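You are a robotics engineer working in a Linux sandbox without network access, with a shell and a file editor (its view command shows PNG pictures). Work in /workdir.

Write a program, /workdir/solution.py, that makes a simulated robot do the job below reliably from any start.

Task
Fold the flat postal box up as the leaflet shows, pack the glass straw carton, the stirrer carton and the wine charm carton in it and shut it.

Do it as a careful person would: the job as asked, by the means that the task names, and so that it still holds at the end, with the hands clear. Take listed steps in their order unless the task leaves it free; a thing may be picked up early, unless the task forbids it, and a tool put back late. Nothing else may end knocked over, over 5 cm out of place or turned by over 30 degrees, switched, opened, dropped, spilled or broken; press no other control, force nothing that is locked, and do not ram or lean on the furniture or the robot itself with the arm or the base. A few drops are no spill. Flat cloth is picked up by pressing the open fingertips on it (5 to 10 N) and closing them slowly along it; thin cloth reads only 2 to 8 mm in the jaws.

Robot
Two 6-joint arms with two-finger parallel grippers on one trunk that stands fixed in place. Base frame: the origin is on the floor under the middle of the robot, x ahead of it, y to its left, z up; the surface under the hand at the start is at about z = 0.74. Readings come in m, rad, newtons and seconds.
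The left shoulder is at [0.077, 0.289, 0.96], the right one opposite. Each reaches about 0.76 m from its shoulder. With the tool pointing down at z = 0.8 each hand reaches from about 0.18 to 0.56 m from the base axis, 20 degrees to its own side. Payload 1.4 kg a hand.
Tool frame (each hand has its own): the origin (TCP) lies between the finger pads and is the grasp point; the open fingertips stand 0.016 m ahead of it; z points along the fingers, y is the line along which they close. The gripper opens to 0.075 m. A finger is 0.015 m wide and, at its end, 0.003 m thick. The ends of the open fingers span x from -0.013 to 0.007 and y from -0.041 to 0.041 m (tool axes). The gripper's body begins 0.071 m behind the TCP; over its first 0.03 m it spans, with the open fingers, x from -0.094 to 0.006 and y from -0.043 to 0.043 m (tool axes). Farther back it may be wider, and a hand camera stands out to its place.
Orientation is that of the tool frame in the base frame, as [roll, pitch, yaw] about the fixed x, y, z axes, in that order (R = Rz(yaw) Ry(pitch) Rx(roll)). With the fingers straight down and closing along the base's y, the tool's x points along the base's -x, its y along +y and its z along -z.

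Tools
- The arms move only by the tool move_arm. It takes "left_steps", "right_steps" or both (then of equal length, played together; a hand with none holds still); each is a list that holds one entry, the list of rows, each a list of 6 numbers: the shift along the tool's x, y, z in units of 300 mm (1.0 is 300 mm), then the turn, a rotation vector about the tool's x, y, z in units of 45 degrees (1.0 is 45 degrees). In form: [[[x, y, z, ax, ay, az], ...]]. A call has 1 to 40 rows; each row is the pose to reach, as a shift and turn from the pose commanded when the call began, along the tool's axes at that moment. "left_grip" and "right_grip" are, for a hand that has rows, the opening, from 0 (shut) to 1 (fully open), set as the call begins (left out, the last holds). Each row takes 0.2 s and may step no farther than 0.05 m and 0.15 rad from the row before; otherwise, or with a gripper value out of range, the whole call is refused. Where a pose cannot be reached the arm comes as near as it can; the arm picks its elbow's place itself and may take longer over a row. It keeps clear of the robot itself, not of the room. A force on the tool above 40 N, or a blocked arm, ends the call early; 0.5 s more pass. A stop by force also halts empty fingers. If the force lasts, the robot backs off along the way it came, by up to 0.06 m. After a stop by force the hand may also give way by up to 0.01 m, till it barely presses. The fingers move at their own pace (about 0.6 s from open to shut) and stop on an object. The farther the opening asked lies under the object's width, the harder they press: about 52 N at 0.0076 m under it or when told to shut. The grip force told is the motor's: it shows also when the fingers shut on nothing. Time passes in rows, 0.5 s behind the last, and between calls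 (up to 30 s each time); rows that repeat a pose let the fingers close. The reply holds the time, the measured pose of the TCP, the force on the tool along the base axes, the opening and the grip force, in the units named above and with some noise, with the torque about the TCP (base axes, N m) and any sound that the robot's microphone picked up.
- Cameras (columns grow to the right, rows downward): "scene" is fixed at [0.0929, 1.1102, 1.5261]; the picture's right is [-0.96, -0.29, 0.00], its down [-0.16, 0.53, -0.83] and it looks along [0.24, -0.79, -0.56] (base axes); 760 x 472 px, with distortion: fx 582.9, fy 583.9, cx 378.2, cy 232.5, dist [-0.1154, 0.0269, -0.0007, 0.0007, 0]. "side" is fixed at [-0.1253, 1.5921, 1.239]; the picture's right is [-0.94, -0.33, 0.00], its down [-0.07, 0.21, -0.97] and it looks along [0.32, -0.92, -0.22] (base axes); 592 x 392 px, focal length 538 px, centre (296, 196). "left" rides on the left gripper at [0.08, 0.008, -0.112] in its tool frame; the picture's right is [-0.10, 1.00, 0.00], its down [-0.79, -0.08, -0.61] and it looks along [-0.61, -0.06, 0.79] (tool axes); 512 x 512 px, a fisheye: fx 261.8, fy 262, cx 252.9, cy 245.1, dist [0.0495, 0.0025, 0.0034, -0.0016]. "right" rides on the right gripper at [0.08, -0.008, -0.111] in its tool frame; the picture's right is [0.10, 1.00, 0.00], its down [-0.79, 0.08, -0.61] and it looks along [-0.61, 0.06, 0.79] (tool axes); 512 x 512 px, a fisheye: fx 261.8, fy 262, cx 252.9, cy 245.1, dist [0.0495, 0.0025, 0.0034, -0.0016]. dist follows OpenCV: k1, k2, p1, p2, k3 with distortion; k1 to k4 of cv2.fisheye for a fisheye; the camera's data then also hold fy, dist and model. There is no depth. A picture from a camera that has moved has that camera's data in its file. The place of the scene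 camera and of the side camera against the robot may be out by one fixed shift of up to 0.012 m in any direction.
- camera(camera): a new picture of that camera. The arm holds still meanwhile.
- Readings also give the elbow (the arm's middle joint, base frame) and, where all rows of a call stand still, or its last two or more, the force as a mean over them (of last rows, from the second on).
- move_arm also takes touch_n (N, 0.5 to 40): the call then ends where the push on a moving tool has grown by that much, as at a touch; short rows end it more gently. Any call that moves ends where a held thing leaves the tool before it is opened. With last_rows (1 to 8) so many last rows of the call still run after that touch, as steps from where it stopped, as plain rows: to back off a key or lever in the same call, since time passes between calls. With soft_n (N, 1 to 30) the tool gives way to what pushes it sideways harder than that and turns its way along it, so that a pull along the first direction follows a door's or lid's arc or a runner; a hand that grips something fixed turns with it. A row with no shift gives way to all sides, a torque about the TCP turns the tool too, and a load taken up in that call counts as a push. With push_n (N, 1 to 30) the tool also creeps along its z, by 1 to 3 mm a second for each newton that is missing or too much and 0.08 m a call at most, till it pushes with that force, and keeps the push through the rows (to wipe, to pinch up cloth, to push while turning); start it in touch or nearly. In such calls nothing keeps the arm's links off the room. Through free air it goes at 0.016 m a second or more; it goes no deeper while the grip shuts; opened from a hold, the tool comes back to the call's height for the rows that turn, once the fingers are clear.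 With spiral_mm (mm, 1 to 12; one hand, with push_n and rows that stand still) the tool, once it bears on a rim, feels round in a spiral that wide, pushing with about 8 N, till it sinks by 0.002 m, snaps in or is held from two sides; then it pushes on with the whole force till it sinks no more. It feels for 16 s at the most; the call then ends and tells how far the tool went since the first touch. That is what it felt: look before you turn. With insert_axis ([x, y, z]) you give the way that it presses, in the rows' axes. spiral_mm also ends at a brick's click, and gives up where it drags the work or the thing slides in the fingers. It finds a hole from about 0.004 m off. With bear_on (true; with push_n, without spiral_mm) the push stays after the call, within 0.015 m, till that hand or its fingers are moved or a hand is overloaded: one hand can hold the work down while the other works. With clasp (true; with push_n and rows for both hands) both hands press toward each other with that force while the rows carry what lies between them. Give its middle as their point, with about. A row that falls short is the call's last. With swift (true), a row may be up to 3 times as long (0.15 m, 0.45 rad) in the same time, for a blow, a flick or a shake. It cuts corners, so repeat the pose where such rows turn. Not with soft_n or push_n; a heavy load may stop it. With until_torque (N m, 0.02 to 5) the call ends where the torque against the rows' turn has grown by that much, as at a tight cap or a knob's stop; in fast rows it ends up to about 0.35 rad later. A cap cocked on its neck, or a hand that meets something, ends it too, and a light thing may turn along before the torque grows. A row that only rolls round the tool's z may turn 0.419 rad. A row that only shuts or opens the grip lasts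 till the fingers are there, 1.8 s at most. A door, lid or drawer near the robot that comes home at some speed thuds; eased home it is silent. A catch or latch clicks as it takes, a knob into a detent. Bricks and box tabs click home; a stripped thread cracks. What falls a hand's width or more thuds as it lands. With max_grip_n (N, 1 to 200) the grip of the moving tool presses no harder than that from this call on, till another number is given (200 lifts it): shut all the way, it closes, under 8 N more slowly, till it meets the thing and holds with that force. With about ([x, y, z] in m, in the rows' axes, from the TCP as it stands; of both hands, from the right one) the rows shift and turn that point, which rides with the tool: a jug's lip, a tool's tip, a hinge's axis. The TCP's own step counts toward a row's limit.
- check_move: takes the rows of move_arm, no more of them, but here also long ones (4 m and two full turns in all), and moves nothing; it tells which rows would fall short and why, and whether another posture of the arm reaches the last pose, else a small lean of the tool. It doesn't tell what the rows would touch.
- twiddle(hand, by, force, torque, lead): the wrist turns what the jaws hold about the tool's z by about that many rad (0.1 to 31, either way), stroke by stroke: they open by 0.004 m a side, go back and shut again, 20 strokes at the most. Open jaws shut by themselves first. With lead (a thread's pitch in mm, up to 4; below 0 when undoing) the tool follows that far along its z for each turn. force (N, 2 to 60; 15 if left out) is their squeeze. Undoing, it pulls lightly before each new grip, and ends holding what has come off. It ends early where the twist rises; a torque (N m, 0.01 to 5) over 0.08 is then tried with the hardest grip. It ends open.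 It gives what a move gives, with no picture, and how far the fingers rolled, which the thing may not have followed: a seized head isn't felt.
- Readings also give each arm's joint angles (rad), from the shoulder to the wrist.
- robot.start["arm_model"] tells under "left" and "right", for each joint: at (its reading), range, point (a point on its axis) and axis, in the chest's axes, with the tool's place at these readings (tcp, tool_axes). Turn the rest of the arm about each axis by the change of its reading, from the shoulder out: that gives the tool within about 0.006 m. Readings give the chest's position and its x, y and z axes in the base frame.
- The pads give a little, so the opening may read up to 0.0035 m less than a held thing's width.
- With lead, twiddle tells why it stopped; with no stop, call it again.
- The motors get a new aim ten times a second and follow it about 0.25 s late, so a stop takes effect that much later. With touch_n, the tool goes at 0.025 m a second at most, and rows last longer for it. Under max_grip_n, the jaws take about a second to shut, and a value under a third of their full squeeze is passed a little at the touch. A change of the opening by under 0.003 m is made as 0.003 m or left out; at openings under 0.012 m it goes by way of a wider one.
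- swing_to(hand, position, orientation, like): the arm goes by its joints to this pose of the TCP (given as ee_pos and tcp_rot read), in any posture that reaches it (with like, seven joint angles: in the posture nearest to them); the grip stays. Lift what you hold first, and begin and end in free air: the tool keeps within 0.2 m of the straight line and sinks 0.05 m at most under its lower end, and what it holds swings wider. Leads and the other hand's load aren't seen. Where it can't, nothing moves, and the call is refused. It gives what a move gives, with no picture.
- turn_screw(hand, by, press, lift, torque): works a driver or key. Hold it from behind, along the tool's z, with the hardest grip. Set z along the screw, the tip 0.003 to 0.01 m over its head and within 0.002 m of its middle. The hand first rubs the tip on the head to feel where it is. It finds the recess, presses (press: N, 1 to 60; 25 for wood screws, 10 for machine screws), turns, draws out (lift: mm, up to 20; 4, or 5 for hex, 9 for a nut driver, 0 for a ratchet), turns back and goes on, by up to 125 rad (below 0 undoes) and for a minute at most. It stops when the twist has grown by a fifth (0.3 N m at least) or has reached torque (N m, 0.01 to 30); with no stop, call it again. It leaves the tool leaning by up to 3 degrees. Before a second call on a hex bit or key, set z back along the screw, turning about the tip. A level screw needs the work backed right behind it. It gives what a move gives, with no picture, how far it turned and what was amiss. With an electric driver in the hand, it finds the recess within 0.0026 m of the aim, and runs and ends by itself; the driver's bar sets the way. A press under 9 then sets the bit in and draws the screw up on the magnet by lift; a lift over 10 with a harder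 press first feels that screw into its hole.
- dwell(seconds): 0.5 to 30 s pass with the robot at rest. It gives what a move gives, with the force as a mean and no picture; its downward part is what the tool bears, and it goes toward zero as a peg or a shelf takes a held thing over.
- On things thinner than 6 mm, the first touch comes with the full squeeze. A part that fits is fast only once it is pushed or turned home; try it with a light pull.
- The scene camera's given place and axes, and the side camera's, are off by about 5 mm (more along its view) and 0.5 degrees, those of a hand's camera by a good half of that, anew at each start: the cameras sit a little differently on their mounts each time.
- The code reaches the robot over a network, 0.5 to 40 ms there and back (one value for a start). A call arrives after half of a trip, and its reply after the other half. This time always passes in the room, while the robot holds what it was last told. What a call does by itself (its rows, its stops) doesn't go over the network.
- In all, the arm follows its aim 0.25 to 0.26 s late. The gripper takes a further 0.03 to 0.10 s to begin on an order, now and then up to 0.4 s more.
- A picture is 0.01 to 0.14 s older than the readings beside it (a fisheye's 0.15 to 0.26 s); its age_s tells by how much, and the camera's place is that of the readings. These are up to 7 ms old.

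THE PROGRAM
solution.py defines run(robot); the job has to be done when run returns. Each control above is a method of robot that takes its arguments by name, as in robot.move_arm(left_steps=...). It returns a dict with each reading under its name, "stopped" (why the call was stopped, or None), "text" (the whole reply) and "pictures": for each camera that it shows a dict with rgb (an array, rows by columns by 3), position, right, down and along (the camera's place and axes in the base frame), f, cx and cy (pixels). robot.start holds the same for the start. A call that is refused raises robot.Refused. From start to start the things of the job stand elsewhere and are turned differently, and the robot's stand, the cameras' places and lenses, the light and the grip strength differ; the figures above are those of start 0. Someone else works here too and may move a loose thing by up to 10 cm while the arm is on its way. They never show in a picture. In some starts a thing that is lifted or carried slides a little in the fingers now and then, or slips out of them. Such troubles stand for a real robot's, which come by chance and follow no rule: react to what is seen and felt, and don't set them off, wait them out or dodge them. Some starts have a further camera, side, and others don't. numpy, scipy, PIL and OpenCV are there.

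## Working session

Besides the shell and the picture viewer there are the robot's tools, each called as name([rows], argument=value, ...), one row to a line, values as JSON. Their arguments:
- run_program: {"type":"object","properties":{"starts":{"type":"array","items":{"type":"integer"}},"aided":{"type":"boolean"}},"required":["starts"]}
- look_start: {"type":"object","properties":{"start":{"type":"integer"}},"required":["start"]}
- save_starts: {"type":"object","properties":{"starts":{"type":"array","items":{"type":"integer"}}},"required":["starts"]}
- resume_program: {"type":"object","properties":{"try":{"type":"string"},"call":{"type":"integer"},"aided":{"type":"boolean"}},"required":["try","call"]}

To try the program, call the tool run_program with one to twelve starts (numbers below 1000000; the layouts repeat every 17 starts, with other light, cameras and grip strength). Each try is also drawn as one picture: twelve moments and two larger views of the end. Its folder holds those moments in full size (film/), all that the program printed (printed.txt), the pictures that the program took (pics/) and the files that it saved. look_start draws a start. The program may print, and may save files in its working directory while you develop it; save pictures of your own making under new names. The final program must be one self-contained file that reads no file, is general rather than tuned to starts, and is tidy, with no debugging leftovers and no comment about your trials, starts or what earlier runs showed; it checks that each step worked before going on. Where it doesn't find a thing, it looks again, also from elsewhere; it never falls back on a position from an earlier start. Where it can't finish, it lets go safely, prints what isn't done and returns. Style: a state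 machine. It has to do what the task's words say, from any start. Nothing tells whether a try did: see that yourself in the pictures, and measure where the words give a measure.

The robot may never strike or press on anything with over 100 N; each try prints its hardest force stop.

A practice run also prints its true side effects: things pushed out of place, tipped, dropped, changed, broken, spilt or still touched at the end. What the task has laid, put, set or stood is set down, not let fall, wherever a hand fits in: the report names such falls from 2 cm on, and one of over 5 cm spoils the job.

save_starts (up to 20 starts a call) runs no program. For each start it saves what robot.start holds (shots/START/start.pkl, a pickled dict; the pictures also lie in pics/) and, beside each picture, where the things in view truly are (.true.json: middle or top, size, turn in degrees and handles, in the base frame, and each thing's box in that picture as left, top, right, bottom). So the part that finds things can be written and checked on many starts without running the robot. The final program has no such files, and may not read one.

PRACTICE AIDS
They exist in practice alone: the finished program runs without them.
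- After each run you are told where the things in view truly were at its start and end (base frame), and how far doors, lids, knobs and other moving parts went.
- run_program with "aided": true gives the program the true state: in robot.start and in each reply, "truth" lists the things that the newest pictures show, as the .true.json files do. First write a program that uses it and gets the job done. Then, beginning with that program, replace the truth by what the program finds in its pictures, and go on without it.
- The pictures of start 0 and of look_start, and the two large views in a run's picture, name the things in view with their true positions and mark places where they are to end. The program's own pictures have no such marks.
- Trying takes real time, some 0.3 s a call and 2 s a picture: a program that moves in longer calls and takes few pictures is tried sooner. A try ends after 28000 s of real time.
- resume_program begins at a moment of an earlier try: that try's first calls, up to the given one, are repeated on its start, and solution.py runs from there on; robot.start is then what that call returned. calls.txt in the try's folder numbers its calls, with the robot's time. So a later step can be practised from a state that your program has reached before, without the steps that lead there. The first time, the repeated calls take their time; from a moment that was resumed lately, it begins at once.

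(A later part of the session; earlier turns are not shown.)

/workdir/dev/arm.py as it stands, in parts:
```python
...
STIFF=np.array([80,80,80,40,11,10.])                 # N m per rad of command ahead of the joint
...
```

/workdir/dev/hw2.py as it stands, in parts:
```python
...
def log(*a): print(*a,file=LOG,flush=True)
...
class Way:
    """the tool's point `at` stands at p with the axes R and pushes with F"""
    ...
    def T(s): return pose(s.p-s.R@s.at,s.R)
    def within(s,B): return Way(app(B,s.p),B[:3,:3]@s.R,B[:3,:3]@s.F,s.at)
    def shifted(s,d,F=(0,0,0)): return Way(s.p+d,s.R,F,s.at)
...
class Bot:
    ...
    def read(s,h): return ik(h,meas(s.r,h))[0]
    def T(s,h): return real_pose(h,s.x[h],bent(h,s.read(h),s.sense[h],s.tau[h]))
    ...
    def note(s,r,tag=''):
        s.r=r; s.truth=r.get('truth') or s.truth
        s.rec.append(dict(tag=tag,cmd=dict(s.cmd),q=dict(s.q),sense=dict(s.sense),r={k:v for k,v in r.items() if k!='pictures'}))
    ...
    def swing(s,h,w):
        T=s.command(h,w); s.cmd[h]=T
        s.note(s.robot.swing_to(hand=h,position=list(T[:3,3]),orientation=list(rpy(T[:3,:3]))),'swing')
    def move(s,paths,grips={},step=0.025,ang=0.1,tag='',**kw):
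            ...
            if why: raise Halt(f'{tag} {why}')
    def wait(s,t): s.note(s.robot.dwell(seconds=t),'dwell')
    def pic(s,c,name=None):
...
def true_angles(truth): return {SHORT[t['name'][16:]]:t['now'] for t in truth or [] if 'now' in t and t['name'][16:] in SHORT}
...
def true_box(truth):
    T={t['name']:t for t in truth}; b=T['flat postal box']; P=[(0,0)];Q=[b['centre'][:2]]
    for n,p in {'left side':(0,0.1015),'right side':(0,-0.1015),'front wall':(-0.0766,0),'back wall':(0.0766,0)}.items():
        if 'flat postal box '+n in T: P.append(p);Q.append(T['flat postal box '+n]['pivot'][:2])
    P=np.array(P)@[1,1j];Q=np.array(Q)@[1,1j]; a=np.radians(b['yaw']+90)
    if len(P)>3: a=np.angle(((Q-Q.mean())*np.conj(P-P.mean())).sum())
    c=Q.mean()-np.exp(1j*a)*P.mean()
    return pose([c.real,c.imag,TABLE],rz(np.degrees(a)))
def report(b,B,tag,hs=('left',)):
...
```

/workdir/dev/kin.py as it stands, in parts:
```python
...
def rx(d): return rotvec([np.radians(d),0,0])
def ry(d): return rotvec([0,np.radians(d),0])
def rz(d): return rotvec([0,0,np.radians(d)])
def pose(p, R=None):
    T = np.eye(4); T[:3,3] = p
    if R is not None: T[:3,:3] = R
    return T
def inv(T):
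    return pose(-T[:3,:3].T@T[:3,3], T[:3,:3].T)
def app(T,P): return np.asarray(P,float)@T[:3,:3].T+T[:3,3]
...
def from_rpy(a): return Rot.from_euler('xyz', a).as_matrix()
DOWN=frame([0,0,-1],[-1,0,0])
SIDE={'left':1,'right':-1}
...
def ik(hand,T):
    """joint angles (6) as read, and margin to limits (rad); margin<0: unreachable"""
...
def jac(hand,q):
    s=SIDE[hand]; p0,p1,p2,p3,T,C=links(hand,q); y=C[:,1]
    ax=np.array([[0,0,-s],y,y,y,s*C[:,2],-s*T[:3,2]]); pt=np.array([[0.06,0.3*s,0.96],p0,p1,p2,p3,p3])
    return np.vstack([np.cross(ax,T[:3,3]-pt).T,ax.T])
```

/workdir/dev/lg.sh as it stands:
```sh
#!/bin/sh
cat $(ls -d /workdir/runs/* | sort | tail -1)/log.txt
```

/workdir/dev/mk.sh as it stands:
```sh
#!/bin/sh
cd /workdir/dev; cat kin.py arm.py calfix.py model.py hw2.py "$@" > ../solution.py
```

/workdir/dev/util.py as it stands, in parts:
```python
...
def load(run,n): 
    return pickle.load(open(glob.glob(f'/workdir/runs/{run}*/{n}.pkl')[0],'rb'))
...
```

run_program(starts=[0], aided=true)

```text
start 0: the program ran to its end; ended at 67 s after 41 calls; force stops 0; side effects: none; picture: runs/013_start0/film.png
truly, at the start (base frame, m): flat postal box middle [0.393, 0.166, 0.741], turned -92.0 degrees; glass straw carton middle [0.25, -0.158, 0.753], turned 71.0 degrees; flat postal box inside top [0.395, 0.166, 0.743], turned -92.0 degrees; stirrer carton middle [0.319, -0.185, 0.753], turned 68.0 degrees; wine charm carton middle [0.387, -0.213, 0.754], turned 65.0 degrees; white order tray middle [0.319, -0.185, 0.746], turned 68.0 degrees; flat postal box front wall middle [0.29, 0.169, 0.741], turned to -0.0 degrees (shut 90.0, open 0.0); flat postal box wall top middle [0.26, 0.17, 0.741], turned to -0.0 degrees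 (shut 90.0, open 0.0); flat postal box right front ear middle [0.287, 0.041, 0.741], turned to -0.0 degrees (shut 90.0, open 0.0); flat postal box inner wall middle [0.231, 0.171, 0.741], turned to 0.0 degrees (shut 90.0, open 0.0); flat postal box right side middle [0.39, 0.038, 0.741], turned to 0.0 degrees (shut 90.0, open 0.0); flat postal box left front ear middle [0.295, 0.297, 0.741], turned to -0.0 degrees (shut 90.0, open 0.0); flat postal box back wall middle [0.497, 0.162, 0.741], turned to -0.0 degrees (shut 90.0, open 0.0); flat postal box left side middle [0.397, 0.294, 0.741], turned to 0.0 degrees (shut 90.0, open 0.0); flat postal box right back ear middle [0.492, 0.035, 0.741], turned to 0.0 degrees (shut 90.0, open 0.0); flat postal box left back ear middle [0.5, 0.29, 0.741], turned to 0.0 degrees (shut 90.0, open 0.0)
truly, at the end (base frame, m): flat postal box middle [0.387, 0.179, 0.741], turned -93.0 degrees; glass straw carton middle [0.25, -0.158, 0.753], turned 71.0 degrees; flat postal box inside top [0.389, 0.179, 0.743], turned -93.0 degrees; stirrer carton middle [0.319, -0.185, 0.753], turned 68.0 degrees; wine charm carton middle [0.387, -0.213, 0.754], turned 65.0 degrees; flat postal box right side middle [0.381, 0.052, 0.743], turned to 3.8 degrees (shut 90.0, open 0.0); flat postal box right back ear middle [0.483, 0.046, 0.743], turned to 0.1 degrees (shut 90.0, open 0.0); flat postal box right front ear middle [0.278, 0.057, 0.743], turned to 0.3 degrees (shut 90.0, open 0.0); white order tray middle [0.319, -0.185, 0.746], turned 68.0 degrees; flat postal box back wall middle [0.491, 0.174, 0.741], turned to -0.0 degrees (shut 90.0, open 0.0); flat postal box front wall middle [0.284, 0.185, 0.742], turned to 0.0 degrees (shut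 90.0, open 0.0); flat postal box wall top middle [0.254, 0.186, 0.742], turned to 0.0 degrees (shut 90.0, open 0.0); flat postal box right lid wing middle [0.586, 0.052, 0.742], turned to 0.1 degrees (shut 90.0, open 0.0); flat postal box inner wall middle [0.225, 0.188, 0.742], turned to 0.0 degrees (shut 90.0, open 0.0); flat postal box lid middle [0.588, 0.169, 0.741], turned to 0.0 degrees (shut 90.0, open 0.0); flat postal box left side middle [0.394, 0.307, 0.742], turned to 0.2 degrees (shut 90.0, open 0.0)
truly, parts that move: flat postal box front wall turns from 90 (shut) to 0 (open) degrees: -0 at the start, -0 to 0.2 on the way, 0 at the end; flat postal box wall top turns from 90 (shut) to 0 (open) degrees: -0 at the start, -0 to -0 on the way, 0 at the end; flat postal box right front ear turns from 90 (shut) to 0 (open) degrees: -0 at the start, -0 to 0.3 on the way, 0.3 at the end; flat postal box inner wall turns from 90 (shut) to 0 (open) degrees: 0 at the start, 0 to 0 on the way, 0 at the end; flat postal box right side turns from 90 (shut) to 0 (open) degrees: 0 at the start, 0 to 16.6 on the way, 3.8 at the end; flat postal box left front ear turns from 90 (shut) to 0 (open) degrees: -0 at the start, -0 to -0 on the way, 0 at the end; flat postal box back wall turns from 90 (shut) to 0 (open) degrees: -0 at the start, -0 to 0.1 on the way, -0 at the end; flat postal box left side turns from 90 (shut) to 0 (open) degrees: 0 at the start, 0 to 9.1 on the way, 0.2 at the end
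```

```bash
/workdir/dev/lg.sh
```

```text
near t=4 | l (-1 84 12) e(-1 2 -0) F(0 -0 -0) g75 | box -0 0 1 -0 0 
down t=6 | l (-9 87 -0) e(-9 4 -3) F(0 0 -14) g75 | box -0 0 1 -0 0 
squeeze t=7 | l (-9 89 0) e(-9 6 -3) F(1 -1 -16) g66 | box -1 3 1 -0 0 
roll0 7.8 t=8 | l (-8 88 0) e(-8 6 -3) F(1 -1 -19) g66 | box -1 3 1 -0 0 L=4
roll4 6.8 t=9 | l (-8 88 0) e(-8 5 -3) F(1 -1 -18) g66 | box -1 3 1 -0 0 L=9
roll8 0.0 t=10 | l (-8 87 -1) e(-8 5 -4) F(0 -0 -16) g52 | box -1 3 1 -0 0 
roll12 0.2 t=11 | l (-9 85 -3) e(-9 2 -6) F(0 -0 -14) g36 | box -2 7 1 -0 0 
roll16 0.1 t=12 | l (-10 82 -6) e(-10 0 -9) F(-0 0 -12) g20 | box -2 10 1 -1 0 
roll20 13.0 t=13 | l (-11 80 -10) e(-11 -2 -13) F(-1 0 -10) g0 | box -3 14 1 -1 0 
roll25 12.6 t=14 | l (-11 80 -13) e(-11 -2 -16) F(-1 -0 -8) g0 | box -3 14 1 -1 0 
roll30 12.8 t=16 | l (-11 81 -15) e(-11 -2 -18) F(-1 -1 -8) g0 | box -3 14 1 -1 0 
roll35 13.1 t=17 | l (-12 81 -17) e(-12 -1 -20) F(-1 -1 -6) g0 | box -3 13 1 -1 0 
wait t=19 | l (-12 81 -17) e(-12 -1 -20) F(-1 -1 -6) g0 | box -3 13 1 -1 0 
wait t=25 | l (-12 81 -17) e(-12 -1 -20) F(-1 -1 -6) g0 | box -3 13 1 -1 0 
open t=26 | l (-13 106 2) e(-13 23 -1) F(-1 -4 -16) g74 | box -5 9 1 -0 0 
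free t=27 | l (-8 84 55) e(-8 1 -5) F(1 -0 4) g75 | box -7 3 1 -0 0 
wait t=33 | l (-7 84 55) e(-7 1 -5) F(1 -0 4) g75 | box -7 3 1 -0 0 
near t=36 | l (-2 -82 13) e(-2 1 1) F(0 -0 1) g75 | box -0 -0 1 -0 0 
down t=38 | l (-6 -80 3) e(-6 2 0) F(2 -1 -25) g75 | box -0 -0 1 -0 0 
squeeze t=40 | l (-7 -87 1) e(-7 -4 -2) F(1 0 -23) g61 | box -0 -0 1 -0 0 
roll0 9.3 t=40 | l (-7 -87 0) e(-7 -5 -3) F(1 0 -23) g61 | box -0 -0 1 -0 0 R=3
roll4 9.1 t=42 | l (-6 -87 -0) e(-6 -5 -3) F(1 1 -21) g59 | box -0 -0 1 -0 0 R=8
roll8 11.2 t=43 | l (-6 -87 -0) e(-6 -5 -3) F(1 1 -20) g58 | box -0 -0 1 -0 0 R=13
roll12 9.8 t=44 | l (-6 -87 -1) e(-6 -5 -4) F(0 1 -19) g58 | box -0 -0 1 -0 0 R=17
roll16 0.1 t=46 | l (-6 -83 -3) e(-6 -0 -6) F(-1 1 -18) g43 | box 1 1 1 -0 0 R=4
roll20 0.0 t=47 | l (-6 -75 -7) e(-6 7 -10) F(-1 1 -17) g23 | box 1 -0 1 -0 0 R=4
roll25 40.7 t=48 | l (-6 -68 -13) e(-6 14 -16) F(-2 1 -15) g0 | box -0 -3 1 1 0 R=4
roll30 40.2 t=49 | l (-5 -69 -15) e(-5 13 -18) F(-2 1 -14) g0 | box -0 -3 1 1 0 R=4
roll35 40.3 t=50 | l (-5 -70 -17) e(-5 12 -20) F(-2 3 -13) g0 | box -0 -3 1 1 0 R=4
wait t=53 | l (-5 -70 -17) e(-5 12 -20) F(-2 3 -13) g0 | box -0 -3 1 1 0 R=4
wait t=58 | l (-5 -70 -17) e(-5 12 -20) F(-2 3 -13) g0 | box -0 -3 1 1 0 R=4
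open t=60 | l (-5 -98 1) e(-5 -16 -2) F(-3 9 -15) g74 | box -0 -2 1 -0 0 R=4
free t=62 | l (-1 -84 61) e(-1 -2 1) F(-0 1 0) g75 | box -1 10 1 -1 0 R=4
wait t=67 | l (-0 -85 61) e(-0 -2 1) F(-0 1 1) g75 | box -1 10 1 -1 0 R=4
```

```bash
cd /workdir/dev; cat > e1.py <<'E'
def pry(b,s,N,F,top,speed):
    B=true_box(b.truth); W=lambda *a,**k:Way(*a,**k).within(B)
    R=lambda a:rx(s*a)@DOWN; v=s*(0.1548+0.003-0.0765); inner=[0,-s*0.039,0.016]
    b.move({'left':W([0,v,0.07],R(-2.5),at=inner)},{'left':1})
    b.move({'left':W([0,v,0.012],R(-2.5),at=inner)}); report(b,B,'near')
    b.move({'left':W([0,v,0.001],R(-2.5),at=inner)},step=0.004); report(b,B,'touch')
    b.move({'left':W([0,v,-0.002],R(-3),[0,0,-3],at=inner)},step=0.004); report(b,B,'touch')
    b.move({'left':W([0,v,0.001],R(-4),[0,0,-F],at=inner)},step=0.004); report(b,B,'down')
    inner=[0,-s*0.037,0.016]
    b.move({'left':[W([0,v,0.001],R(-4),[0,0,-F],at=inner)]*5},{'left':0},max_grip_n=N); report(b,B,f'squeeze {b.r["left_grasp_force"]}')
    b.move({'left':W([0,v,0.001],R(top),[0,0,-F],at=inner)},ang=speed); report(b,B,f'roll{top} {b.r["left_grasp_force"]}')
    b.move({'left':[W([0,v,0.001],R(top),[0,0,-F],at=inner)]*2},{'left':1}); report(b,B,'open')
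    b.move({'left':[W([0,v,0.003],R(top),at=inner),W([0,v,0.06],R(20),at=inner)]}); report(b,B,'free')
def experiment(b):
    b.swing('right',Way([0.33,-0.2,0.9],DOWN))
    pry(b,1,22,27,24,0.08)
    pry(b,-1,30,27,30,0.08)
    B=true_box(b.truth); W=lambda *a,**k:Way(*a,**k).within(B)
    Rs=rx(-30)@DOWN
    b.move({'left':W([0,0.175,0.07],Rs)},{'left':0},max_grip_n=200)
    Rh=rz(52)@ry(-35)@DOWN; hold=W([-0.01,-0.05,0.001],Rh,at=[0.005,0,0.016])
    b.swing('right',hold.shifted(UP*0.07))
    b.move({'left':[W([0,0.17,0.002],Rs),W([0,0.149,0.002],Rs)],'right':[hold.shifted(UP*0.01),hold,hold.shifted(0,-UP*16+B[:3,1]*3)]},step=0.01); report(b,B,'under',SIDE)
    def sw(a,r=0.041):
        d=np.array([0,np.cos(np.radians(a)),np.sin(np.radians(a))]); n=np.array([0,-d[2],d[1]])
        return W(np.array([0,0.1015,0.0015])+d*r-n*0.004,rx(-30+min(a,90)/3)@DOWN)
    for a in (30,50,70):
        b.move({'left':[sw(a-10),sw(a)]},step=0.005); report(b,B,f'sw{a}')
    for a,t in ((110,0),(110,3),(110,10),(110,0),(130,0),(130,5),(150,0),(170,0)):
        b.move({'left':[sw(x) for x in range(70,a+1,10)]},step=0.008); report(b,B,f'sw{a} {b.r["left_contact_force"]}')
        if t: b.wait(t); report(b,B,f'held{t} {b.r["left_contact_force"]}')
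        b.move({'left':[sw(x) for x in range(a-10,29,-10)]},step=0.008); report(b,B,'back')
        b.wait(3); report(b,B,'wait')
E
./mk.sh e1.py
```

```text
(no output)
```

run_program(starts=[0], aided=true)

```text
start 0: the program ran to its end; ended at 127 s after 52 calls; force stops 0; side effects: postal box is still touched; picture: runs/014_start0/film.png
truly, at the start (base frame, m): flat postal box middle [0.393, 0.166, 0.741], turned -92.0 degrees; glass straw carton middle [0.25, -0.158, 0.753], turned 71.0 degrees; flat postal box inside top [0.395, 0.166, 0.743], turned -92.0 degrees; stirrer carton middle [0.319, -0.185, 0.753], turned 68.0 degrees; wine charm carton middle [0.387, -0.213, 0.754], turned 65.0 degrees; white order tray middle [0.319, -0.185, 0.746], turned 68.0 degrees; flat postal box front wall middle [0.29, 0.169, 0.741], turned to -0.0 degrees (shut 90.0, open 0.0); flat postal box wall top middle [0.26, 0.17, 0.741], turned to -0.0 degrees (shut 90.0, open 0.0); flat postal box right front ear middle [0.287, 0.041, 0.741], turned to -0.0 degrees (shut 90.0, open 0.0); flat postal box inner wall middle [0.231, 0.171, 0.741], turned to 0.0 degrees (shut 90.0, open 0.0); flat postal box right side middle [0.39, 0.038, 0.741], turned to 0.0 degrees (shut 90.0, open 0.0); flat postal box left front ear middle [0.295, 0.297, 0.741], turned to -0.0 degrees (shut 90.0, open 0.0); flat postal box back wall middle [0.497, 0.162, 0.741], turned to -0.0 degrees (shut 90.0, open 0.0); flat postal box left side middle [0.397, 0.294, 0.741], turned to 0.0 degrees (shut 90.0, open 0.0); flat postal box right back ear middle [0.492, 0.035, 0.741], turned to 0.0 degrees (shut 90.0, open 0.0); flat postal box left back ear middle [0.5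, 0.29, 0.741], turned to 0.0 degrees (shut 90.0, open 0.0)
truly, at the end (base frame, m): flat postal box middle [0.397, 0.186, 0.741], turned -93.0 degrees; glass straw carton middle [0.25, -0.158, 0.753], turned 71.0 degrees; flat postal box inside top [0.398, 0.186, 0.743], turned -93.0 degrees; stirrer carton middle [0.319, -0.185, 0.753], turned 68.0 degrees; wine charm carton middle [0.387, -0.213, 0.754], turned 65.0 degrees; flat postal box left side middle [0.404, 0.314, 0.742], turned to 0.0 degrees (shut 90.0, open 0.0); flat postal box right side middle [0.39, 0.058, 0.742], turned to 0.2 degrees (shut 90.0, open 0.0); flat postal box front wall middle [0.294, 0.191, 0.742], turned to 0.1 degrees (shut 90.0, open 0.0); flat postal box left front ear middle [0.301, 0.319, 0.742], turned to 0.2 degrees (shut 90.0, open 0.0); flat postal box left back ear middle [0.506, 0.308, 0.742], turned to 0.3 degrees (shut 90.0, open 0.0); flat postal box right front ear middle [0.287, 0.063, 0.742], turned to 0.4 degrees (shut 90.0, open 0.0); flat postal box wall top middle [0.264, 0.193, 0.742], turned to -0.0 degrees (shut 90.0, open 0.0); flat postal box back wall middle [0.5, 0.18, 0.741], turned to 0.0 degrees (shut 90.0, open 0.0); flat postal box right back ear middle [0.492, 0.052, 0.742], turned to 0.5 degrees (shut 90.0, open 0.0); flat postal box inner wall middle [0.234, 0.194, 0.742], turned to -0.1 degrees (shut 90.0, open 0.0); flat postal box left lid wing middle [0.607, 0.292, 0.742], turned to 0.0 degrees (shut 90.0, open 0.0)
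truly, parts that move: flat postal box front wall turns from 90 (shut) to 0 (open) degrees: -0 at the start, -0 to 0.8 on the way, 0.1 at the end; flat postal box wall top turns from 90 (shut) to 0 (open) degrees: -0 at the start, -0.1 to -0 on the way, -0 at the end; flat postal box right front ear turns from 90 (shut) to 0 (open) degrees: -0 at the start, -0 to 0.5 on the way, 0.4 at the end; flat postal box inner wall turns from 90 (shut) to 0 (open) degrees: 0 at the start, -0.1 to 0 on the way, -0.1 at the end; flat postal box right side turns from 90 (shut) to 0 (open) degrees: 0 at the start, 0 to 2.1 on the way, 0.2 at the end; flat postal box left front ear turns from 90 (shut) to 0 (open) degrees: -0 at the start, -0 to 0.3 on the way, 0.2 at the end; flat postal box back wall turns from 90 (shut) to 0 (open) degrees: -0 at the start, -0 to 0.2 on the way, 0 at the end; flat postal box left side turns from 90 (shut) to 0 (open) degrees: 0 at the start, 0 to 0.1 on the way, 0 at the end
```

```bash
/workdir/dev/lg.sh
```

```text
near t=4 | l (-1 83 12) e(-1 2 0) F(0 -0 -1) g75 | box -0 0 1 -0 0 
touch t=6 | l (-1 83 1) e(-1 2 0) F(0 -0 -1) g75 | box -0 0 1 -0 0 
touch t=6 | l (-1 84 1) e(-1 3 3) F(1 -1 -4) g75 | box -0 0 1 -0 0 
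down t=8 | l (-3 86 -2) e(-3 4 -3) F(-1 0 -23) g75 | box -0 0 1 -0 0 
squeeze 19.7 t=9 | l (-3 87 -1) e(-3 6 -2) F(0 -0 -25) g68 | box -0 2 1 -0 0 
roll24 0.1 t=11 | l (-2 80 -7) e(-2 -2 -8) F(-2 0 -22) g36 | box -0 2 1 -0 0 
open t=12 | l (-2 95 1) e(-2 14 -0) F(-2 -2 -26) g74 | box -0 2 1 -0 0 
free t=15 | l (-0 82 59) e(-0 1 -1) F(-0 -0 1) g75 | box -0 2 2 -0 0 
near t=18 | l (1 -82 12) e(1 -1 -0) F(-1 0 0) g75 | box -0 0 2 -0 0 
touch t=20 | l (0 -82 1) e(0 -0 0) F(-0 0 0) g75 | box -0 0 2 -0 0 
touch t=20 | l (1 -82 2) e(1 -0 4) F(1 -0 -5) g75 | box -0 0 2 -0 0 
down t=22 | l (-1 -83 1) e(-1 -1 -0) F(0 -0 -28) g74 | box -0 0 2 -0 0 
squeeze 12.0 t=23 | l (-3 -89 -0) e(-3 -8 -1) F(-0 1 -25) g51 | box -0 1 2 -0 0 R=2
roll30 0.0 t=26 | l (1 -79 -14) e(1 2 -15) F(-4 5 -19) g10 | box 1 3 2 -0 0 F=1
open t=27 | l (0 -102 1) e(0 -21 -0) F(-4 10 -20) g73 | box 1 6 2 -0 0 F=1
free t=29 | l (-1 -82 58) e(-1 -0 -2) F(0 0 0) g75 | box 2 15 2 -1 0 
under t=36 | l (1 155 -0) e(1 6 -2) F(-1 -2 -0) g0 | r (-18 -45 4) e(-8 5 3) F(1 4 -18) g75 | box 0 -0 1 0 0 
sw30 t=38 | l (-1 137 17) e(-1 -2 -1) F(-0 0 1) g0 | box 0 -0 1 0 0 
sw50 t=39 | l (-1 130 28) e(-1 -1 -2) F(-0 0 1) g0 | box 0 -0 1 0 0 
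sw70 t=40 | l (-1 119 37) e(-1 -0 -2) F(0 0 -0) g0 | box 0 -0 1 0 0 
sw110 [0.9, 1.2, 0.1] t=42 | l (-2 90 39) e(-2 -1 -2) F(-0 0 2) g0 | box 0 -0 1 0 0 
back t=44 | l (1 139 20) e(1 -0 1) F(0 -0 -0) g0 | box 0 1 1 0 0 
wait t=48 | l (1 139 20) e(1 0 1) F(0 -0 -1) g0 | box 0 1 1 0 0 
sw110 [2.2, 1.0, 0.7] t=50 | l (0 91 41) e(0 -0 -1) F(-0 0 1) g0 | box 0 1 1 0 0 
held3 [2.4, 1.5, 1.9] t=53 | l (-0 91 41) e(-0 -0 -1) F(-0 0 1) g0 | box 0 1 1 0 0 
back t=55 | l (0 139 19) e(0 0 0) F(-0 0 0) g0 | box 0 1 1 0 0 
wait t=59 | l (1 139 19) e(1 0 0) F(-0 0 0) g0 | box 0 1 1 0 0 
sw110 [1.7, 0.3, 0.7] t=61 | l (-0 91 40) e(-0 -1 -1) F(-1 0 2) g0 | box 0 1 1 0 0 
held10 [0.6, 0.6, 0.9] t=72 | l (-1 90 40) e(-1 -1 -2) F(-0 0 2) g0 | box 1 1 1 0 0 
back t=74 | l (-1 140 18) e(-1 1 -0) F(-0 -0 -0) g0 | box 1 1 1 0 0 
wait t=77 | l (-1 140 18) e(-1 1 -0) F(-0 -0 -0) g0 | box 1 1 1 0 0 
sw110 [1.9, 0.2, 1.3] t=79 | l (-1 92 41) e(-1 1 -0) F(-0 -0 1) g0 | box 1 1 1 0 0 
back t=81 | l (0 139 19) e(0 0 0) F(-0 0 -0) g0 | box 1 2 1 0 0 
wait t=85 | l (1 139 19) e(1 0 0) F(-0 -0 -0) g0 | box 1 2 1 0 0 
sw130 [3.8, 0.3, 2.1] t=88 | l (0 77 36) e(0 -1 0) F(-0 0 0) g0 | box 1 2 1 0 0 
back t=90 | l (-0 139 19) e(-0 0 1) F(-0 -0 0) g0 | box 1 2 1 0 0 
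wait t=94 | l (-0 139 19) e(-0 0 1) F(-0 -0 -0) g0 | box 1 2 1 0 0 
sw130 [-1.1, 0.3, 1.9] t=96 | l (-2 78 35) e(-2 -0 -0) F(0 0 0) g0 | box 1 2 1 0 0 
held5 [-0.4, 0.2, 1.2] t=102 | l (-2 78 35) e(-2 -0 -1) F(0 0 1) g0 | box 1 2 1 0 0 
back t=104 | l (1 140 19) e(1 1 1) F(0 -0 -2) g0 | box 1 2 1 0 0 
wait t=108 | l (1 140 19) e(1 1 1) F(0 -1 -2) g0 | box 1 2 1 0 0 
sw150 [0.1, 0.7, 1.8] t=110 | l (-0 67 25) e(-0 -1 -0) F(0 0 -0) g0 | box 1 2 1 0 0 
back t=113 | l (-0 139 19) e(-0 -0 -0) F(0 0 0) g0 | box 1 2 1 0 0 
wait t=117 | l (0 139 19) e(0 0 -0) F(0 0 0) g0 | box 1 2 1 0 0 
sw170 [-0.7, 1.3, 2.8] t=120 | l (-1 61 12) e(-1 -1 -0) F(0 0 -0) g0 | box 2 2 1 0 0 
back t=124 | l (-0 139 20) e(-0 0 1) F(0 -0 -1) g0 | box 2 3 1 0 0 
wait t=127 | l (-0 139 20) e(-0 0 1) F(0 -0 -1) g0 | box 2 3 1 0 0 
```

```bash
cd /workdir/dev; cat > e1.py <<'E'
def pry(b,s,N,F,top,share=0.8,lead=0):
    B=true_box(b.truth); W=lambda *a,**k:Way(*a,**k).within(B); name='L' if s>0 else 'R'
    R=lambda a:rx(s*a)@DOWN; v=s*(0.1548+0.003-0.0765); inner=[0,-s*0.039,0.016]
    b.move({'left':W([0,v,0.03],R(-2.5),at=inner)},{'left':1})
    b.move({'left':[W([0,v,0.010],R(-2.5),at=inner),W([0,v,0.0],R(-2.5),at=inner)]},step=0.004)
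    mid=[0,s*0.039*(1-2*share),0.016]; T=b.way['left'].T
    b.move({'left':[Way(app(T,mid),T[:3,:3],[0,0,-F],at=mid)]},step=0.004)
    b.move({'left':[b.way['left']]*5},{'left':0},max_grip_n=N)
    o=f'{name} N={N} F={F} share={share} g={b.r["left_opening"]*1e3:.0f} {b.r["left_grasp_force"]} z={app(inv(B)@b.T("left"),inner)[2]*1e3:.1f},{app(inv(B)@b.T("left"),[0,s*0.034,0.016])[2]*1e3:.1f}:'
    inner=[0,-s*0.036,0.016]; g0=b.r['left_opening']
    for a in np.arange(-2.5,top,2.5):
        b.move({'left':W([0,v,0.0],R(a),[0,0,-F],at=inner)},ang=0.04); o+=f' {true_angles(b.truth)[name]:.0f}({b.r["left_grasp_force"]:.0f},{b.r["left_opening"]*1e3:.0f})'
        if b.r['left_opening']<0.048: break
    b.move({'left':[b.way['left']]*2},{'left':1})
    b.move({'left':[b.way['left'].shifted(0),W([0,v,0.04],R(10),at=inner)]})
    log(o,'->',true_angles(b.truth)[name]); return true_angles(b.truth)[name]
def experiment(b):
    b.swing('right',Way([0.33,-0.2,0.9],DOWN))
    B=true_box(b.truth); b.move({'left':Way([0,0.1,0.06],DOWN).within(B)})
    for s in (1,-1):
        for N,F in ((5,14),(7,14),(9,16),(12,20),(14,22),(16,24),(18,24),(20,25)):
            if pry(b,s,N,F,36)>8: break
        b.move({'left':b.way['left'].shifted(UP*0.03)}); b.move({'left':Way([0,-0.1,0.07],DOWN).within(B)})
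E
./mk.sh e1.py
```

```text
(no output)
```

run_program(starts=[0], aided=true)

```text
start 0: the program ran to its end; ended at 21 s after 13 calls; force stops 0; side effects: postal box is still touched; picture: runs/015_start0/film.png
truly, at the start (base frame, m): flat postal box middle [0.393, 0.166, 0.741], turned -92.0 degrees; glass straw carton middle [0.25, -0.158, 0.753], turned 71.0 degrees; flat postal box inside top [0.395, 0.166, 0.743], turned -92.0 degrees; stirrer carton middle [0.319, -0.185, 0.753], turned 68.0 degrees; wine charm carton middle [0.387, -0.213, 0.754], turned 65.0 degrees; white order tray middle [0.319, -0.185, 0.746], turned 68.0 degrees; flat postal box front wall middle [0.29, 0.169, 0.741], turned to -0.0 degrees (shut 90.0, open 0.0); flat postal box wall top middle [0.26, 0.17, 0.741], turned to -0.0 degrees (shut 90.0, open 0.0); flat postal box right front ear middle [0.287, 0.041, 0.741], turned to -0.0 degrees (shut 90.0, open 0.0); flat postal box inner wall middle [0.231, 0.171, 0.741], turned to 0.0 degrees (shut 90.0, open 0.0); flat postal box right side middle [0.39, 0.038, 0.741], turned to 0.0 degrees (shut 90.0, open 0.0); flat postal box left front ear middle [0.295, 0.297, 0.741], turned to -0.0 degrees (shut 90.0, open 0.0); flat postal box back wall middle [0.497, 0.162, 0.741], turned to -0.0 degrees (shut 90.0, open 0.0); flat postal box left side middle [0.397, 0.294, 0.741], turned to 0.0 degrees (shut 90.0, open 0.0); flat postal box right back ear middle [0.492, 0.035, 0.741], turned to 0.0 degrees (shut 90.0, open 0.0); flat postal box left back ear middle [0.5, 0.29, 0.741], turned to 0.0 degrees (shut 90.0, open 0.0)
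truly, at the end (base frame, m): flat postal box middle [0.392, 0.17, 0.741], turned -92.0 degrees; glass straw carton middle [0.25, -0.158, 0.753], turned 71.0 degrees; flat postal box inside top [0.394, 0.17, 0.743], turned -92.0 degrees; stirrer carton middle [0.319, -0.185, 0.753], turned 68.0 degrees; wine charm carton middle [0.387, -0.213, 0.754], turned 65.0 degrees; flat postal box left side middle [0.397, 0.298, 0.742], turned to 0.1 degrees (shut 90.0, open 0.0); flat postal box left front ear middle [0.295, 0.302, 0.742], turned to 0.0 degrees (shut 90.0, open 0.0); flat postal box left back ear middle [0.5, 0.294, 0.742], turned to 0.1 degrees (shut 90.0, open 0.0); flat postal box front wall middle [0.289, 0.174, 0.742], turned to 0.0 degrees (shut 90.0, open 0.0); flat postal box back wall middle [0.496, 0.166, 0.741], turned to 0.0 degrees (shut 90.0, open 0.0); white order tray middle [0.319, -0.185, 0.746], turned 68.0 degrees; flat postal box wall top middle [0.259, 0.175, 0.742], turned to -0.0 degrees (shut 90.0, open 0.0); flat postal box inner wall middle [0.23, 0.176, 0.742], turned to -0.0 degrees (shut 90.0, open 0.0); flat postal box left lid wing middle [0.601, 0.28, 0.742], turned to 0.0 degrees (shut 90.0, open 0.0); flat postal box lid middle [0.593, 0.163, 0.741], turned to 0.0 degrees (shut 90.0, open 0.0); flat postal box right side middle [0.388, 0.042, 0.742], turned to 0.0 degrees (shut 90.0, open 0.0)
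truly, parts that move: flat postal box front wall turns from 90 (shut) to 0 (open) degrees: -0 at the start, -0 to -0 on the way, 0 at the end; flat postal box wall top turns from 90 (shut) to 0 (open) degrees: -0 at the start, -0 to -0 on the way, -0 at the end; flat postal box right front ear turns from 90 (shut) to 0 (open) degrees: -0 at the start, -0 to -0 on the way, -0 at the end; flat postal box inner wall turns from 90 (shut) to 0 (open) degrees: 0 at the start, 0 to 0 on the way, -0 at the end; flat postal box right side turns from 90 (shut) to 0 (open) degrees: 0 at the start, 0 to 0 on the way, 0 at the end; flat postal box left front ear turns from 90 (shut) to 0 (open) degrees: -0 at the start, -0 to -0 on the way, 0 at the end; flat postal box back wall turns from 90 (shut) to 0 (open) degrees: -0 at the start, -0 to -0 on the way, 0 at the end; flat postal box left side turns from 90 (shut) to 0 (open) degrees: 0 at the start, 0 to 10.4 on the way, 0.1 at the end
```

```bash
/workdir/dev/lg.sh
```

```text
HALT  ["left hand out of reach, approached as far as the arm can: row 1 (row 1: the arm can't take that pose from this posture; short by 0.0 m and 0.07 rad)"]
```

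```bash
cd /workdir/dev; python3 - <<'E'
from util import *
def meas(r,h): return pose(r[h+'_ee_pos'],from_rpy(r[h+'_tcp_rot']))
rec=load('015_start0','rec')
for e in rec[2:]:
    r=e['r']; h='left'; q=ik(h,meas(r,h))[0]
    print(q,ik(h,e['cmd'][h])[0],r['left_opening'],r['left_grasp_force'],[t['now'] for t in r['truth'] if t['name'].endswith('left side')],r['left_contact_force'])
print(rec[-1]['r']['text'][:400])
E
```

```text
[-0.001  0.606  1.842  0.658  1.496 -0.019] [-0.004  0.62   1.849  0.648  1.482 -0.025] 0.075 0.1 [0.0] [-1.0, 0.4, 2.3]
[-0.001  0.675  1.868  0.563  1.494 -0.021] [-0.004  0.692  1.873  0.552  1.482 -0.025] 0.075 0.1 [0.0] [-1.6, -1.0, 2.4]
[-0.003  0.68   1.868  0.56   1.502 -0.021] [-0.004  0.75   1.9    0.537  1.537 -0.032] 0.075 0.0 [0.0] [1.8, -1.8, 16.5]
[-0.003  0.679  1.869  0.56   1.502 -0.023] [-0.004  0.75   1.9    0.537  1.537 -0.032] 0.0682 6.2 [0.0] [0.7, -0.2, 16.0]
[ 0.003  0.68   1.868  0.56   1.503 -0.021] [ 0.019  0.746  1.901  0.537  1.555 -0.011] 0.0682 6.6 [0.1] [4.2, 2.1, 15.3]
[0.03  0.672 1.867 0.569 1.555 0.008] [0.041 0.719 1.896 0.558 1.6   0.013] 0.0681 6.1 [4.1] [2.3, 2.2, 10.7]
[0.051 0.67  1.864 0.575 1.596 0.028] [0.062 0.717 1.884 0.565 1.634 0.037] 0.0679 4.9 [7.2] [0.5, 3.0, 11.2]
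[0.075 0.669 1.861 0.586 1.644 0.053] [0.084 0.716 1.876 0.573 1.669 0.062] 0.0678 4.8 [10.4] [-3.2, 3.0, 10.0]
[0.105 0.674 1.855 0.591 1.686 0.081] [0.106 0.723 1.871 0.582 1.702 0.087] 0.0543 0.1 [0.0] [-3.0, 1.4, 11.3]
[0.127 0.686 1.843 0.606 1.719 0.108] [0.127 0.744 1.864 0.593 1.736 0.112] 0.042 0.1 [0.1] [-3.9, 0.4, 12.7]
[0.12  0.676 1.834 0.628 1.751 0.102] [0.127 0.744 1.864 0.593 1.736 0.112] 0.0749 0.0 [0.1] [2.1, 1.7, 1.5]
time: 21.0
left_ee_pos: [0.3957, 0.285, 0.765]
left_tcp_rot: [2.963, 0.021, 3.122]
left_contact_force: [2.1, 1.7, 1.5]
left_mean force: [0.91, 1.1, 2.27]
left_torque: [0.13, 0.08, 0.0]
left_opening: 0.0749
left_grasp_force: 0.0
left_joint angles: [0.12, 0.675, 0.0, 1.834, 0.628, 1.751, 0.101]
left_elbow: [0.2439, 0.278, 1.1659]
left hand out of reach, approached as far as the arm can: row 1 (row 1
```

```bash
cd /workdir/dev; python3 - <<'E'
from util import *
def meas(r,h): return pose(r[h+'_ee_pos'],from_rpy(r[h+'_tcp_rot']))
rec=load('015_start0','rec')
print(rec[-1]['r']['text'][350:900])
for run,sl in (('014_start0',slice(5,10)),('014_start0',slice(14,19)),('013_start0',slice(15,19))):
  for e in load(run,'rec')[sl]:
    r=e['r']; h='left'; q=ik(h,meas(r,h))[0]
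    print(q,ik(h,e['cmd'][h])[0],r['left_opening'],r['left_grasp_force'],r['left_contact_force'],r['time'])
E
tail -3 ../runs/015_start0/calls.txt | cut -c1-400
```

```text
ch, approached as far as the arm can: row 1 (row 1: the arm can't take that pose from this posture; short by 0.0 m and 0.07 rad)
right_ee_pos: [0.3301, -0.1999, 0.9158]
right_tcp_rot: [-3.098, -0.033, 3.124]
right_contact_force: [-0.3, -1.5, 1.7]
right_mean force: [-0.6, -0.9, 1.16]
right_torque: [0.02, 0.02, 0.03]
right_opening: 0.075
right_grasp_force: 0.1
right_joint angles: [0.321, 0.288, 0.0, 1.758, 1.141, 1.6, 0.34]
right_elbow: [0.15, -0.2701, 1.2128]
left joints allow a turn about the tool's z of: [2.269, -1.92]
chest position: [0.0001,
[-0.007  0.688  1.87   0.56   1.505 -0.028] [-0.017  0.805  1.925  0.539  1.598 -0.055] 0.0747 0.1 [2.7, -2.4, 25.3] 7.8
[ 0.002  0.694  1.859  0.574  1.506 -0.024] [ 0.004  0.801  1.925  0.539  1.593 -0.036] 0.0682 19.7 [3.9, 1.0, 23.4] 9.3
[0.246 0.752 1.776 0.694 1.947 0.261] [0.244 0.845 1.821 0.666 1.891 0.283] 0.0362 0.1 [-1.5, -1.2, 20.1] 11.2
[0.241 0.743 1.773 0.716 2.018 0.251] [0.244 0.845 1.821 0.666 1.891 0.283] 0.0738 0.2 [0.8, 2.0, 22.6] 12.4
[0.198 0.574 1.74  0.856 1.877 0.193] [0.195 0.56  1.73  0.864 1.867 0.185] 0.0748 0.0 [-1.2, 0.9, -0.9] 14.7
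[0.61  0.946 1.37  0.835 1.55  0.597] [0.627 1.077 1.426 0.791 1.568 0.611] 0.0744 0.0 [1.0, 4.5, 23.4] 21.7
[0.613 0.933 1.392 0.807 1.546 0.606] [0.609 1.047 1.452 0.773 1.572 0.596] 0.0511 12.0 [2.5, -4.2, 20.1] 23.4
[0.385 0.755 1.832 0.311 1.065 0.403] [0.379 0.837 1.887 0.358 1.223 0.349] 0.0104 0.0 [1.1, -3.5, 15.7] 25.5
[0.404 0.735 1.827 0.292 0.983 0.417] [0.379 0.837 1.887 0.358 1.223 0.349] 0.0732 0.0 [-0.4, -5.7, 19.8] 26.8
[0.461 0.632 1.652 0.667 1.212 0.466] [0.466 0.614 1.643 0.675 1.225 0.472] 0.0747 0.0 [-0.7, 0.1, -3.5] 29.1
[0.319 0.847 1.707 0.799 2.084 0.391] [0.327 0.878 1.714 0.791 2.036 0.407] 0.0 13.0 [-0.1, 3.0, 4.9] 24.6
[0.311 0.831 1.696 0.87  2.2   0.372] [0.327 0.878 1.714 0.791 2.036 0.407] 0.0741 0.0 [2.5, 3.1, 10.9] 26.0
[0.198 0.576 1.761 0.853 1.878 0.192] [0.193 0.559 1.748 0.862 1.867 0.183] 0.075 0.0 [0.8, -1.6, -3.6] 27.3
[0.198 0.577 1.759 0.854 1.878 0.192] [0.193 0.559 1.748 0.862 1.867 0.183] 0.075 0.0 [0.2, -1.1, -2.5] 32.8
11 18.6 s move_arm
12 19.5 s move_arm
13 21.0 s move_arm
```

```bash
cd /workdir/dev; python3 - <<'E'
s=open('hw2.py').read()
s=s.replace("    def wait(s,t):","""    def let_go(s,h,opening=1.):
        r=s.robot.move_arm(**{h+'_steps':[[[0.]*6]*3],h+'_grip':opening}); s.note(r,'open'); s.grip[h]=opening
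        q=s.read(h); tau=-jac(h,q).T@np.r_[r[h+'_mean force'],r[h+'_torque']]; lead=STIFF*(ik(h,s.cmd[h])[0]-q)
        if np.linalg.norm(tau-lead)>np.linalg.norm(tau)+0.5 or any('reach' in k for k in r):
            log('eased',[r[k] for k in r if 'reach' in k]); s.cmd[h]=meas(r,h); T=s.T(h); s.way[h]=Way(app(T,s.way[h].at),T[:3,:3],at=s.way[h].at); s.q[h]=q
    def wait(s,t):""")
open('hw2.py','w').write(s)
s=open('e1.py').read()
s=s.replace("b.move({'left':[b.way['left']]*2},{'left':1})","b.let_go('left')")
s=s.replace("    log(o,'->'","    report(b,B,'up'); b.swing('left',W([0,v,0.04],R(0),at=inner))\n    log(o,'->'")
s=s.replace("((5,14),(7,14),(9,16),(12,20),(14,22),(16,24),(18,24),(20,25))","((4,14),(6,14),(8,16),(10,20),(12,22),(14,24),(17,24),(20,25))")
open('e1.py','w').write(s)
E
./mk.sh e1.py
```

```text
(no output)
```

run_program(starts=[0], aided=true)

```text
start 0: the program ran to its end; ended at 296 s after 192 calls; force stops 1, the hardest at 40 N; side effects: none; picture: runs/016_start0/film.png
truly, at the start (base frame, m): flat postal box middle [0.393, 0.166, 0.741], turned -92.0 degrees; glass straw carton middle [0.25, -0.158, 0.753], turned 71.0 degrees; flat postal box inside top [0.395, 0.166, 0.743], turned -92.0 degrees; stirrer carton middle [0.319, -0.185, 0.753], turned 68.0 degrees; wine charm carton middle [0.387, -0.213, 0.754], turned 65.0 degrees; white order tray middle [0.319, -0.185, 0.746], turned 68.0 degrees; flat postal box front wall middle [0.29, 0.169, 0.741], turned to -0.0 degrees (shut 90.0, open 0.0); flat postal box wall top middle [0.26, 0.17, 0.741], turned to -0.0 degrees (shut 90.0, open 0.0); flat postal box right front ear middle [0.287, 0.041, 0.741], turned to -0.0 degrees (shut 90.0,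 open 0.0); flat postal box inner wall middle [0.231, 0.171, 0.741], turned to 0.0 degrees (shut 90.0, open 0.0); flat postal box right side middle [0.39, 0.038, 0.741], turned to 0.0 degrees (shut 90.0, open 0.0); flat postal box left front ear middle [0.295, 0.297, 0.741], turned to -0.0 degrees (shut 90.0, open 0.0); flat postal box back wall middle [0.497, 0.162, 0.741], turned to -0.0 degrees (shut 90.0, open 0.0); flat postal box left side middle [0.397, 0.294, 0.741], turned to 0.0 degrees (shut 90.0, open 0.0); flat postal box right back ear middle [0.492, 0.035, 0.741], turned to 0.0 degrees (shut 90.0, open 0.0); flat postal box left back ear middle [0.5, 0.29, 0.741], turned to 0.0 degrees (shut 90.0, open 0.0)
truly, at the end (base frame, m): flat postal box middle [0.384, 0.182, 0.741], turned -92.0 degrees; glass straw carton middle [0.25, -0.158, 0.753], turned 71.0 degrees; flat postal box inside top [0.386, 0.182, 0.743], turned -92.0 degrees; stirrer carton middle [0.319, -0.185, 0.753], turned 68.0 degrees; wine charm carton middle [0.387, -0.213, 0.754], turned 65.0 degrees; flat postal box right side middle [0.38, 0.055, 0.747], turned to 10.8 degrees (shut 90.0, open 0.0); flat postal box right front ear middle [0.278, 0.058, 0.747], turned to 0.3 degrees (shut 90.0, open 0.0); flat postal box right back ear middle [0.483, 0.052, 0.747], turned to 0.3 degrees (shut 90.0, open 0.0); flat postal box front wall middle [0.281, 0.186, 0.742], turned to 0.4 degrees (shut 90.0, open 0.0); flat postal box back wall middle [0.488, 0.179, 0.742], turned to 0.2 degrees (shut 90.0, open 0.0); white order tray middle [0.319, -0.185, 0.746], turned 68.0 degrees; flat postal box wall top middle [0.251, 0.187, 0.742], turned to -0.0 degrees (shut 90.0, open 0.0);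 flat postal box inner wall middle [0.222, 0.187, 0.742], turned to -0.0 degrees (shut 90.0, open 0.0); flat postal box right lid wing middle [0.585, 0.059, 0.742], turned to 0.0 degrees (shut 90.0, open 0.0); flat postal box lid middle [0.586, 0.176, 0.742], turned to -0.3 degrees (shut 90.0, open 0.0); flat postal box left side middle [0.388, 0.31, 0.749], turned to 15.7 degrees (shut 90.0, open 0.0)
truly, parts that move: flat postal box front wall turns from 90 (shut) to 0 (open) degrees: -0 at the start, -0 to 0.4 on the way, 0.4 at the end; flat postal box wall top turns from 90 (shut) to 0 (open) degrees: -0 at the start, -0 to -0 on the way, -0 at the end; flat postal box right front ear turns from 90 (shut) to 0 (open) degrees: -0 at the start, -0 to 0.3 on the way, 0.3 at the end; flat postal box inner wall turns from 90 (shut) to 0 (open) degrees: 0 at the start, 0 to 0 on the way, -0 at the end; flat postal box right side turns from 90 (shut) to 0 (open) degrees: 0 at the start, 0 to 29.2 on the way, 10.8 at the end; flat postal box left front ear turns from 90 (shut) to 0 (open) degrees: -0 at the start, -0 to -0 on the way, 0 at the end; flat postal box back wall turns from 90 (shut) to 0 (open) degrees: -0 at the start, -0 to 0.2 on the way, 0.2 at the end; flat postal box left side turns from 90 (shut) to 0 (open) degrees: 0 at the start, 0 to 40.8 on the way, 15.7 at the end
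```

```bash
/workdir/dev/lg.sh
```

```text
eased ["row 1 (row 1: the arm can't take that pose from this posture; short by 0.0 m and 0.052 rad)"]
up t=21 | l (-16 82 19) e(-16 0 -21) F(-2 2 19) g75 | box -2 3 1 -0 0 
L N=4 F=14 share=0.8 g=69 4.2 z=0.0,-2.6: 0(4,69) 4(4,69) 7(3,69) 0(0,44) -> 0.3
eased ["row 1 (row 1: the arm can't take that pose from this posture; short by 0.0 m and 0.07 rad)"]
up t=41 | l (-11 75 17) e(-11 -6 -23) F(-4 3 24) g74 | box -2 2 2 0 0 
L N=6 F=14 share=0.8 g=67 6.8 z=0.2,-2.5: 1(7,67) 5(6,67) 8(5,67) 11(5,67) 0(0,50) 0(0,35) -> 0.1
eased ["row 1 (row 1: the arm can't take that pose from this posture; short by 0.0 m and 0.07 rad)"]
up t=61 | l (-17 77 15) e(-17 -4 -25) F(-4 3 27) g75 | box -2 -1 1 0 0 
L N=8 F=16 share=0.8 g=70 6.0 z=0.1,-2.5: 0(5,70) 4(5,70) 8(6,67) 10(6,67) 13(5,67) 0(0,40) -> 0.1
up t=84 | l (-2 82 38) e(-2 1 -2) F(-0 -0 2) g75 | box -1 6 1 0 0 L=1
L N=10 F=20 share=0.8 g=70 11.1 z=-0.3,-2.8: 0(11,70) 4(10,70) 7(10,70) 10(8,70) 14(8,69) 17(15,68) 1(0,48) 1(0,32) -> 1.2
up t=105 | l (-1 86 38) e(-1 4 -2) F(-1 -1 2) g75 | box -1 5 1 0 0 L=2
L N=12 F=22 share=0.8 g=70 11.3 z=-0.7,-3.2: 2(11,70) 5(10,70) 8(9,70) 12(8,69) 2(0,48) 2(0,33) -> 2.2
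up t=130 | l (1 82 38) e(1 0 -2) F(0 -0 -0) g75 | box -1 4 1 0 0 L=6
L N=14 F=24 share=0.8 g=70 9.7 z=-0.9,-3.5: 2(10,70) 5(9,69) 8(8,69) 12(14,69) 16(13,68) 17(11,68) 20(9,68) 6(0,49) 6(0,32) -> 5.7
up t=162 | l (-3 81 38) e(-3 -0 -2) F(0 0 1) g75 | box 0 -5 1 1 0 L=16
L N=17 F=24 share=0.8 g=70 14.9 z=-0.6,-3.1: 6(14,70) 10(14,69) 14(13,68) 17(15,68) 16(5,59) 17(13,52) 19(14,49) 22(14,49) 24(14,49) 26(14,49) 29(15,48) 31(14,48) 33(15,48) 36(14,48) 38(14,48) 41(14,48) -> 15.7
eased ["row 1 (row 1: the arm can't take that pose from this posture; short by 0.0 m and 0.052 rad)"]
up t=187 | l (-18 -61 7) e(-18 20 -33) F(-5 4 32) g75 | box -1 0 2 0 0 L=16
R N=4 F=14 share=0.8 g=68 6.7 z=0.2,-2.6: 0(7,68) 4(7,68) 6(6,68) 10(4,68) 13(4,68) 0(0,51) 0(0,30) -> 0.1
eased ["row 1 (row 1: the arm can't take that pose from this posture; short by 0.0 m and 0.07 rad)"]
up t=208 | l (-20 -63 7) e(-20 19 -33) F(-5 5 33) g75 | box -0 -1 1 0 0 L=16
R N=6 F=14 share=0.8 g=68 6.8 z=0.4,-2.4: 0(7,68) 3(6,68) 7(6,68) 10(5,67) 12(4,67) 0(0,50) 0(0,27) -> 0.1
eased ["row 1 (row 1: the arm can't take that pose from this posture; short by 0.0 m and 0.087 rad)"]
up t=228 | l (-21 -59 5) e(-21 22 -35) F(-6 6 37) g75 | box -1 3 1 -1 0 L=16
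R N=8 F=16 share=0.8 g=67 9.0 z=0.2,-2.5: 0(9,67) 4(9,66) 7(8,66) 10(8,66) 13(6,66) 0(0,61) 0(0,48) -> 0.1
up t=250 | l (-3 -85 38) e(-3 -4 -2) F(-0 1 0) g75 | box -0 -1 2 -0 0 L=16
R N=10 F=20 share=0.8 g=68 5.9 z=-0.0,-2.8: 0(9,66) 4(9,66) 7(8,66) 10(7,66) 13(6,66) 0(0,47) -> 0.4
up t=274 | l (-1 -83 38) e(-1 -2 -2) F(-0 0 1) g74 | box -0 -1 1 -0 0 L=16 R=5
R N=12 F=22 share=0.8 g=70 10.3 z=0.0,-2.6: 0(10,70) 4(10,70) 7(9,69) 10(8,69) 14(12,68) 16(11,68) 20(9,68) 5(0,55) 5(0,33) -> 4.9
HALT  stopped in row 2 (left hand): the force on the tool passed its limit at 40 N (the readings are from after the stop); the commanded pose is now the measured one
```

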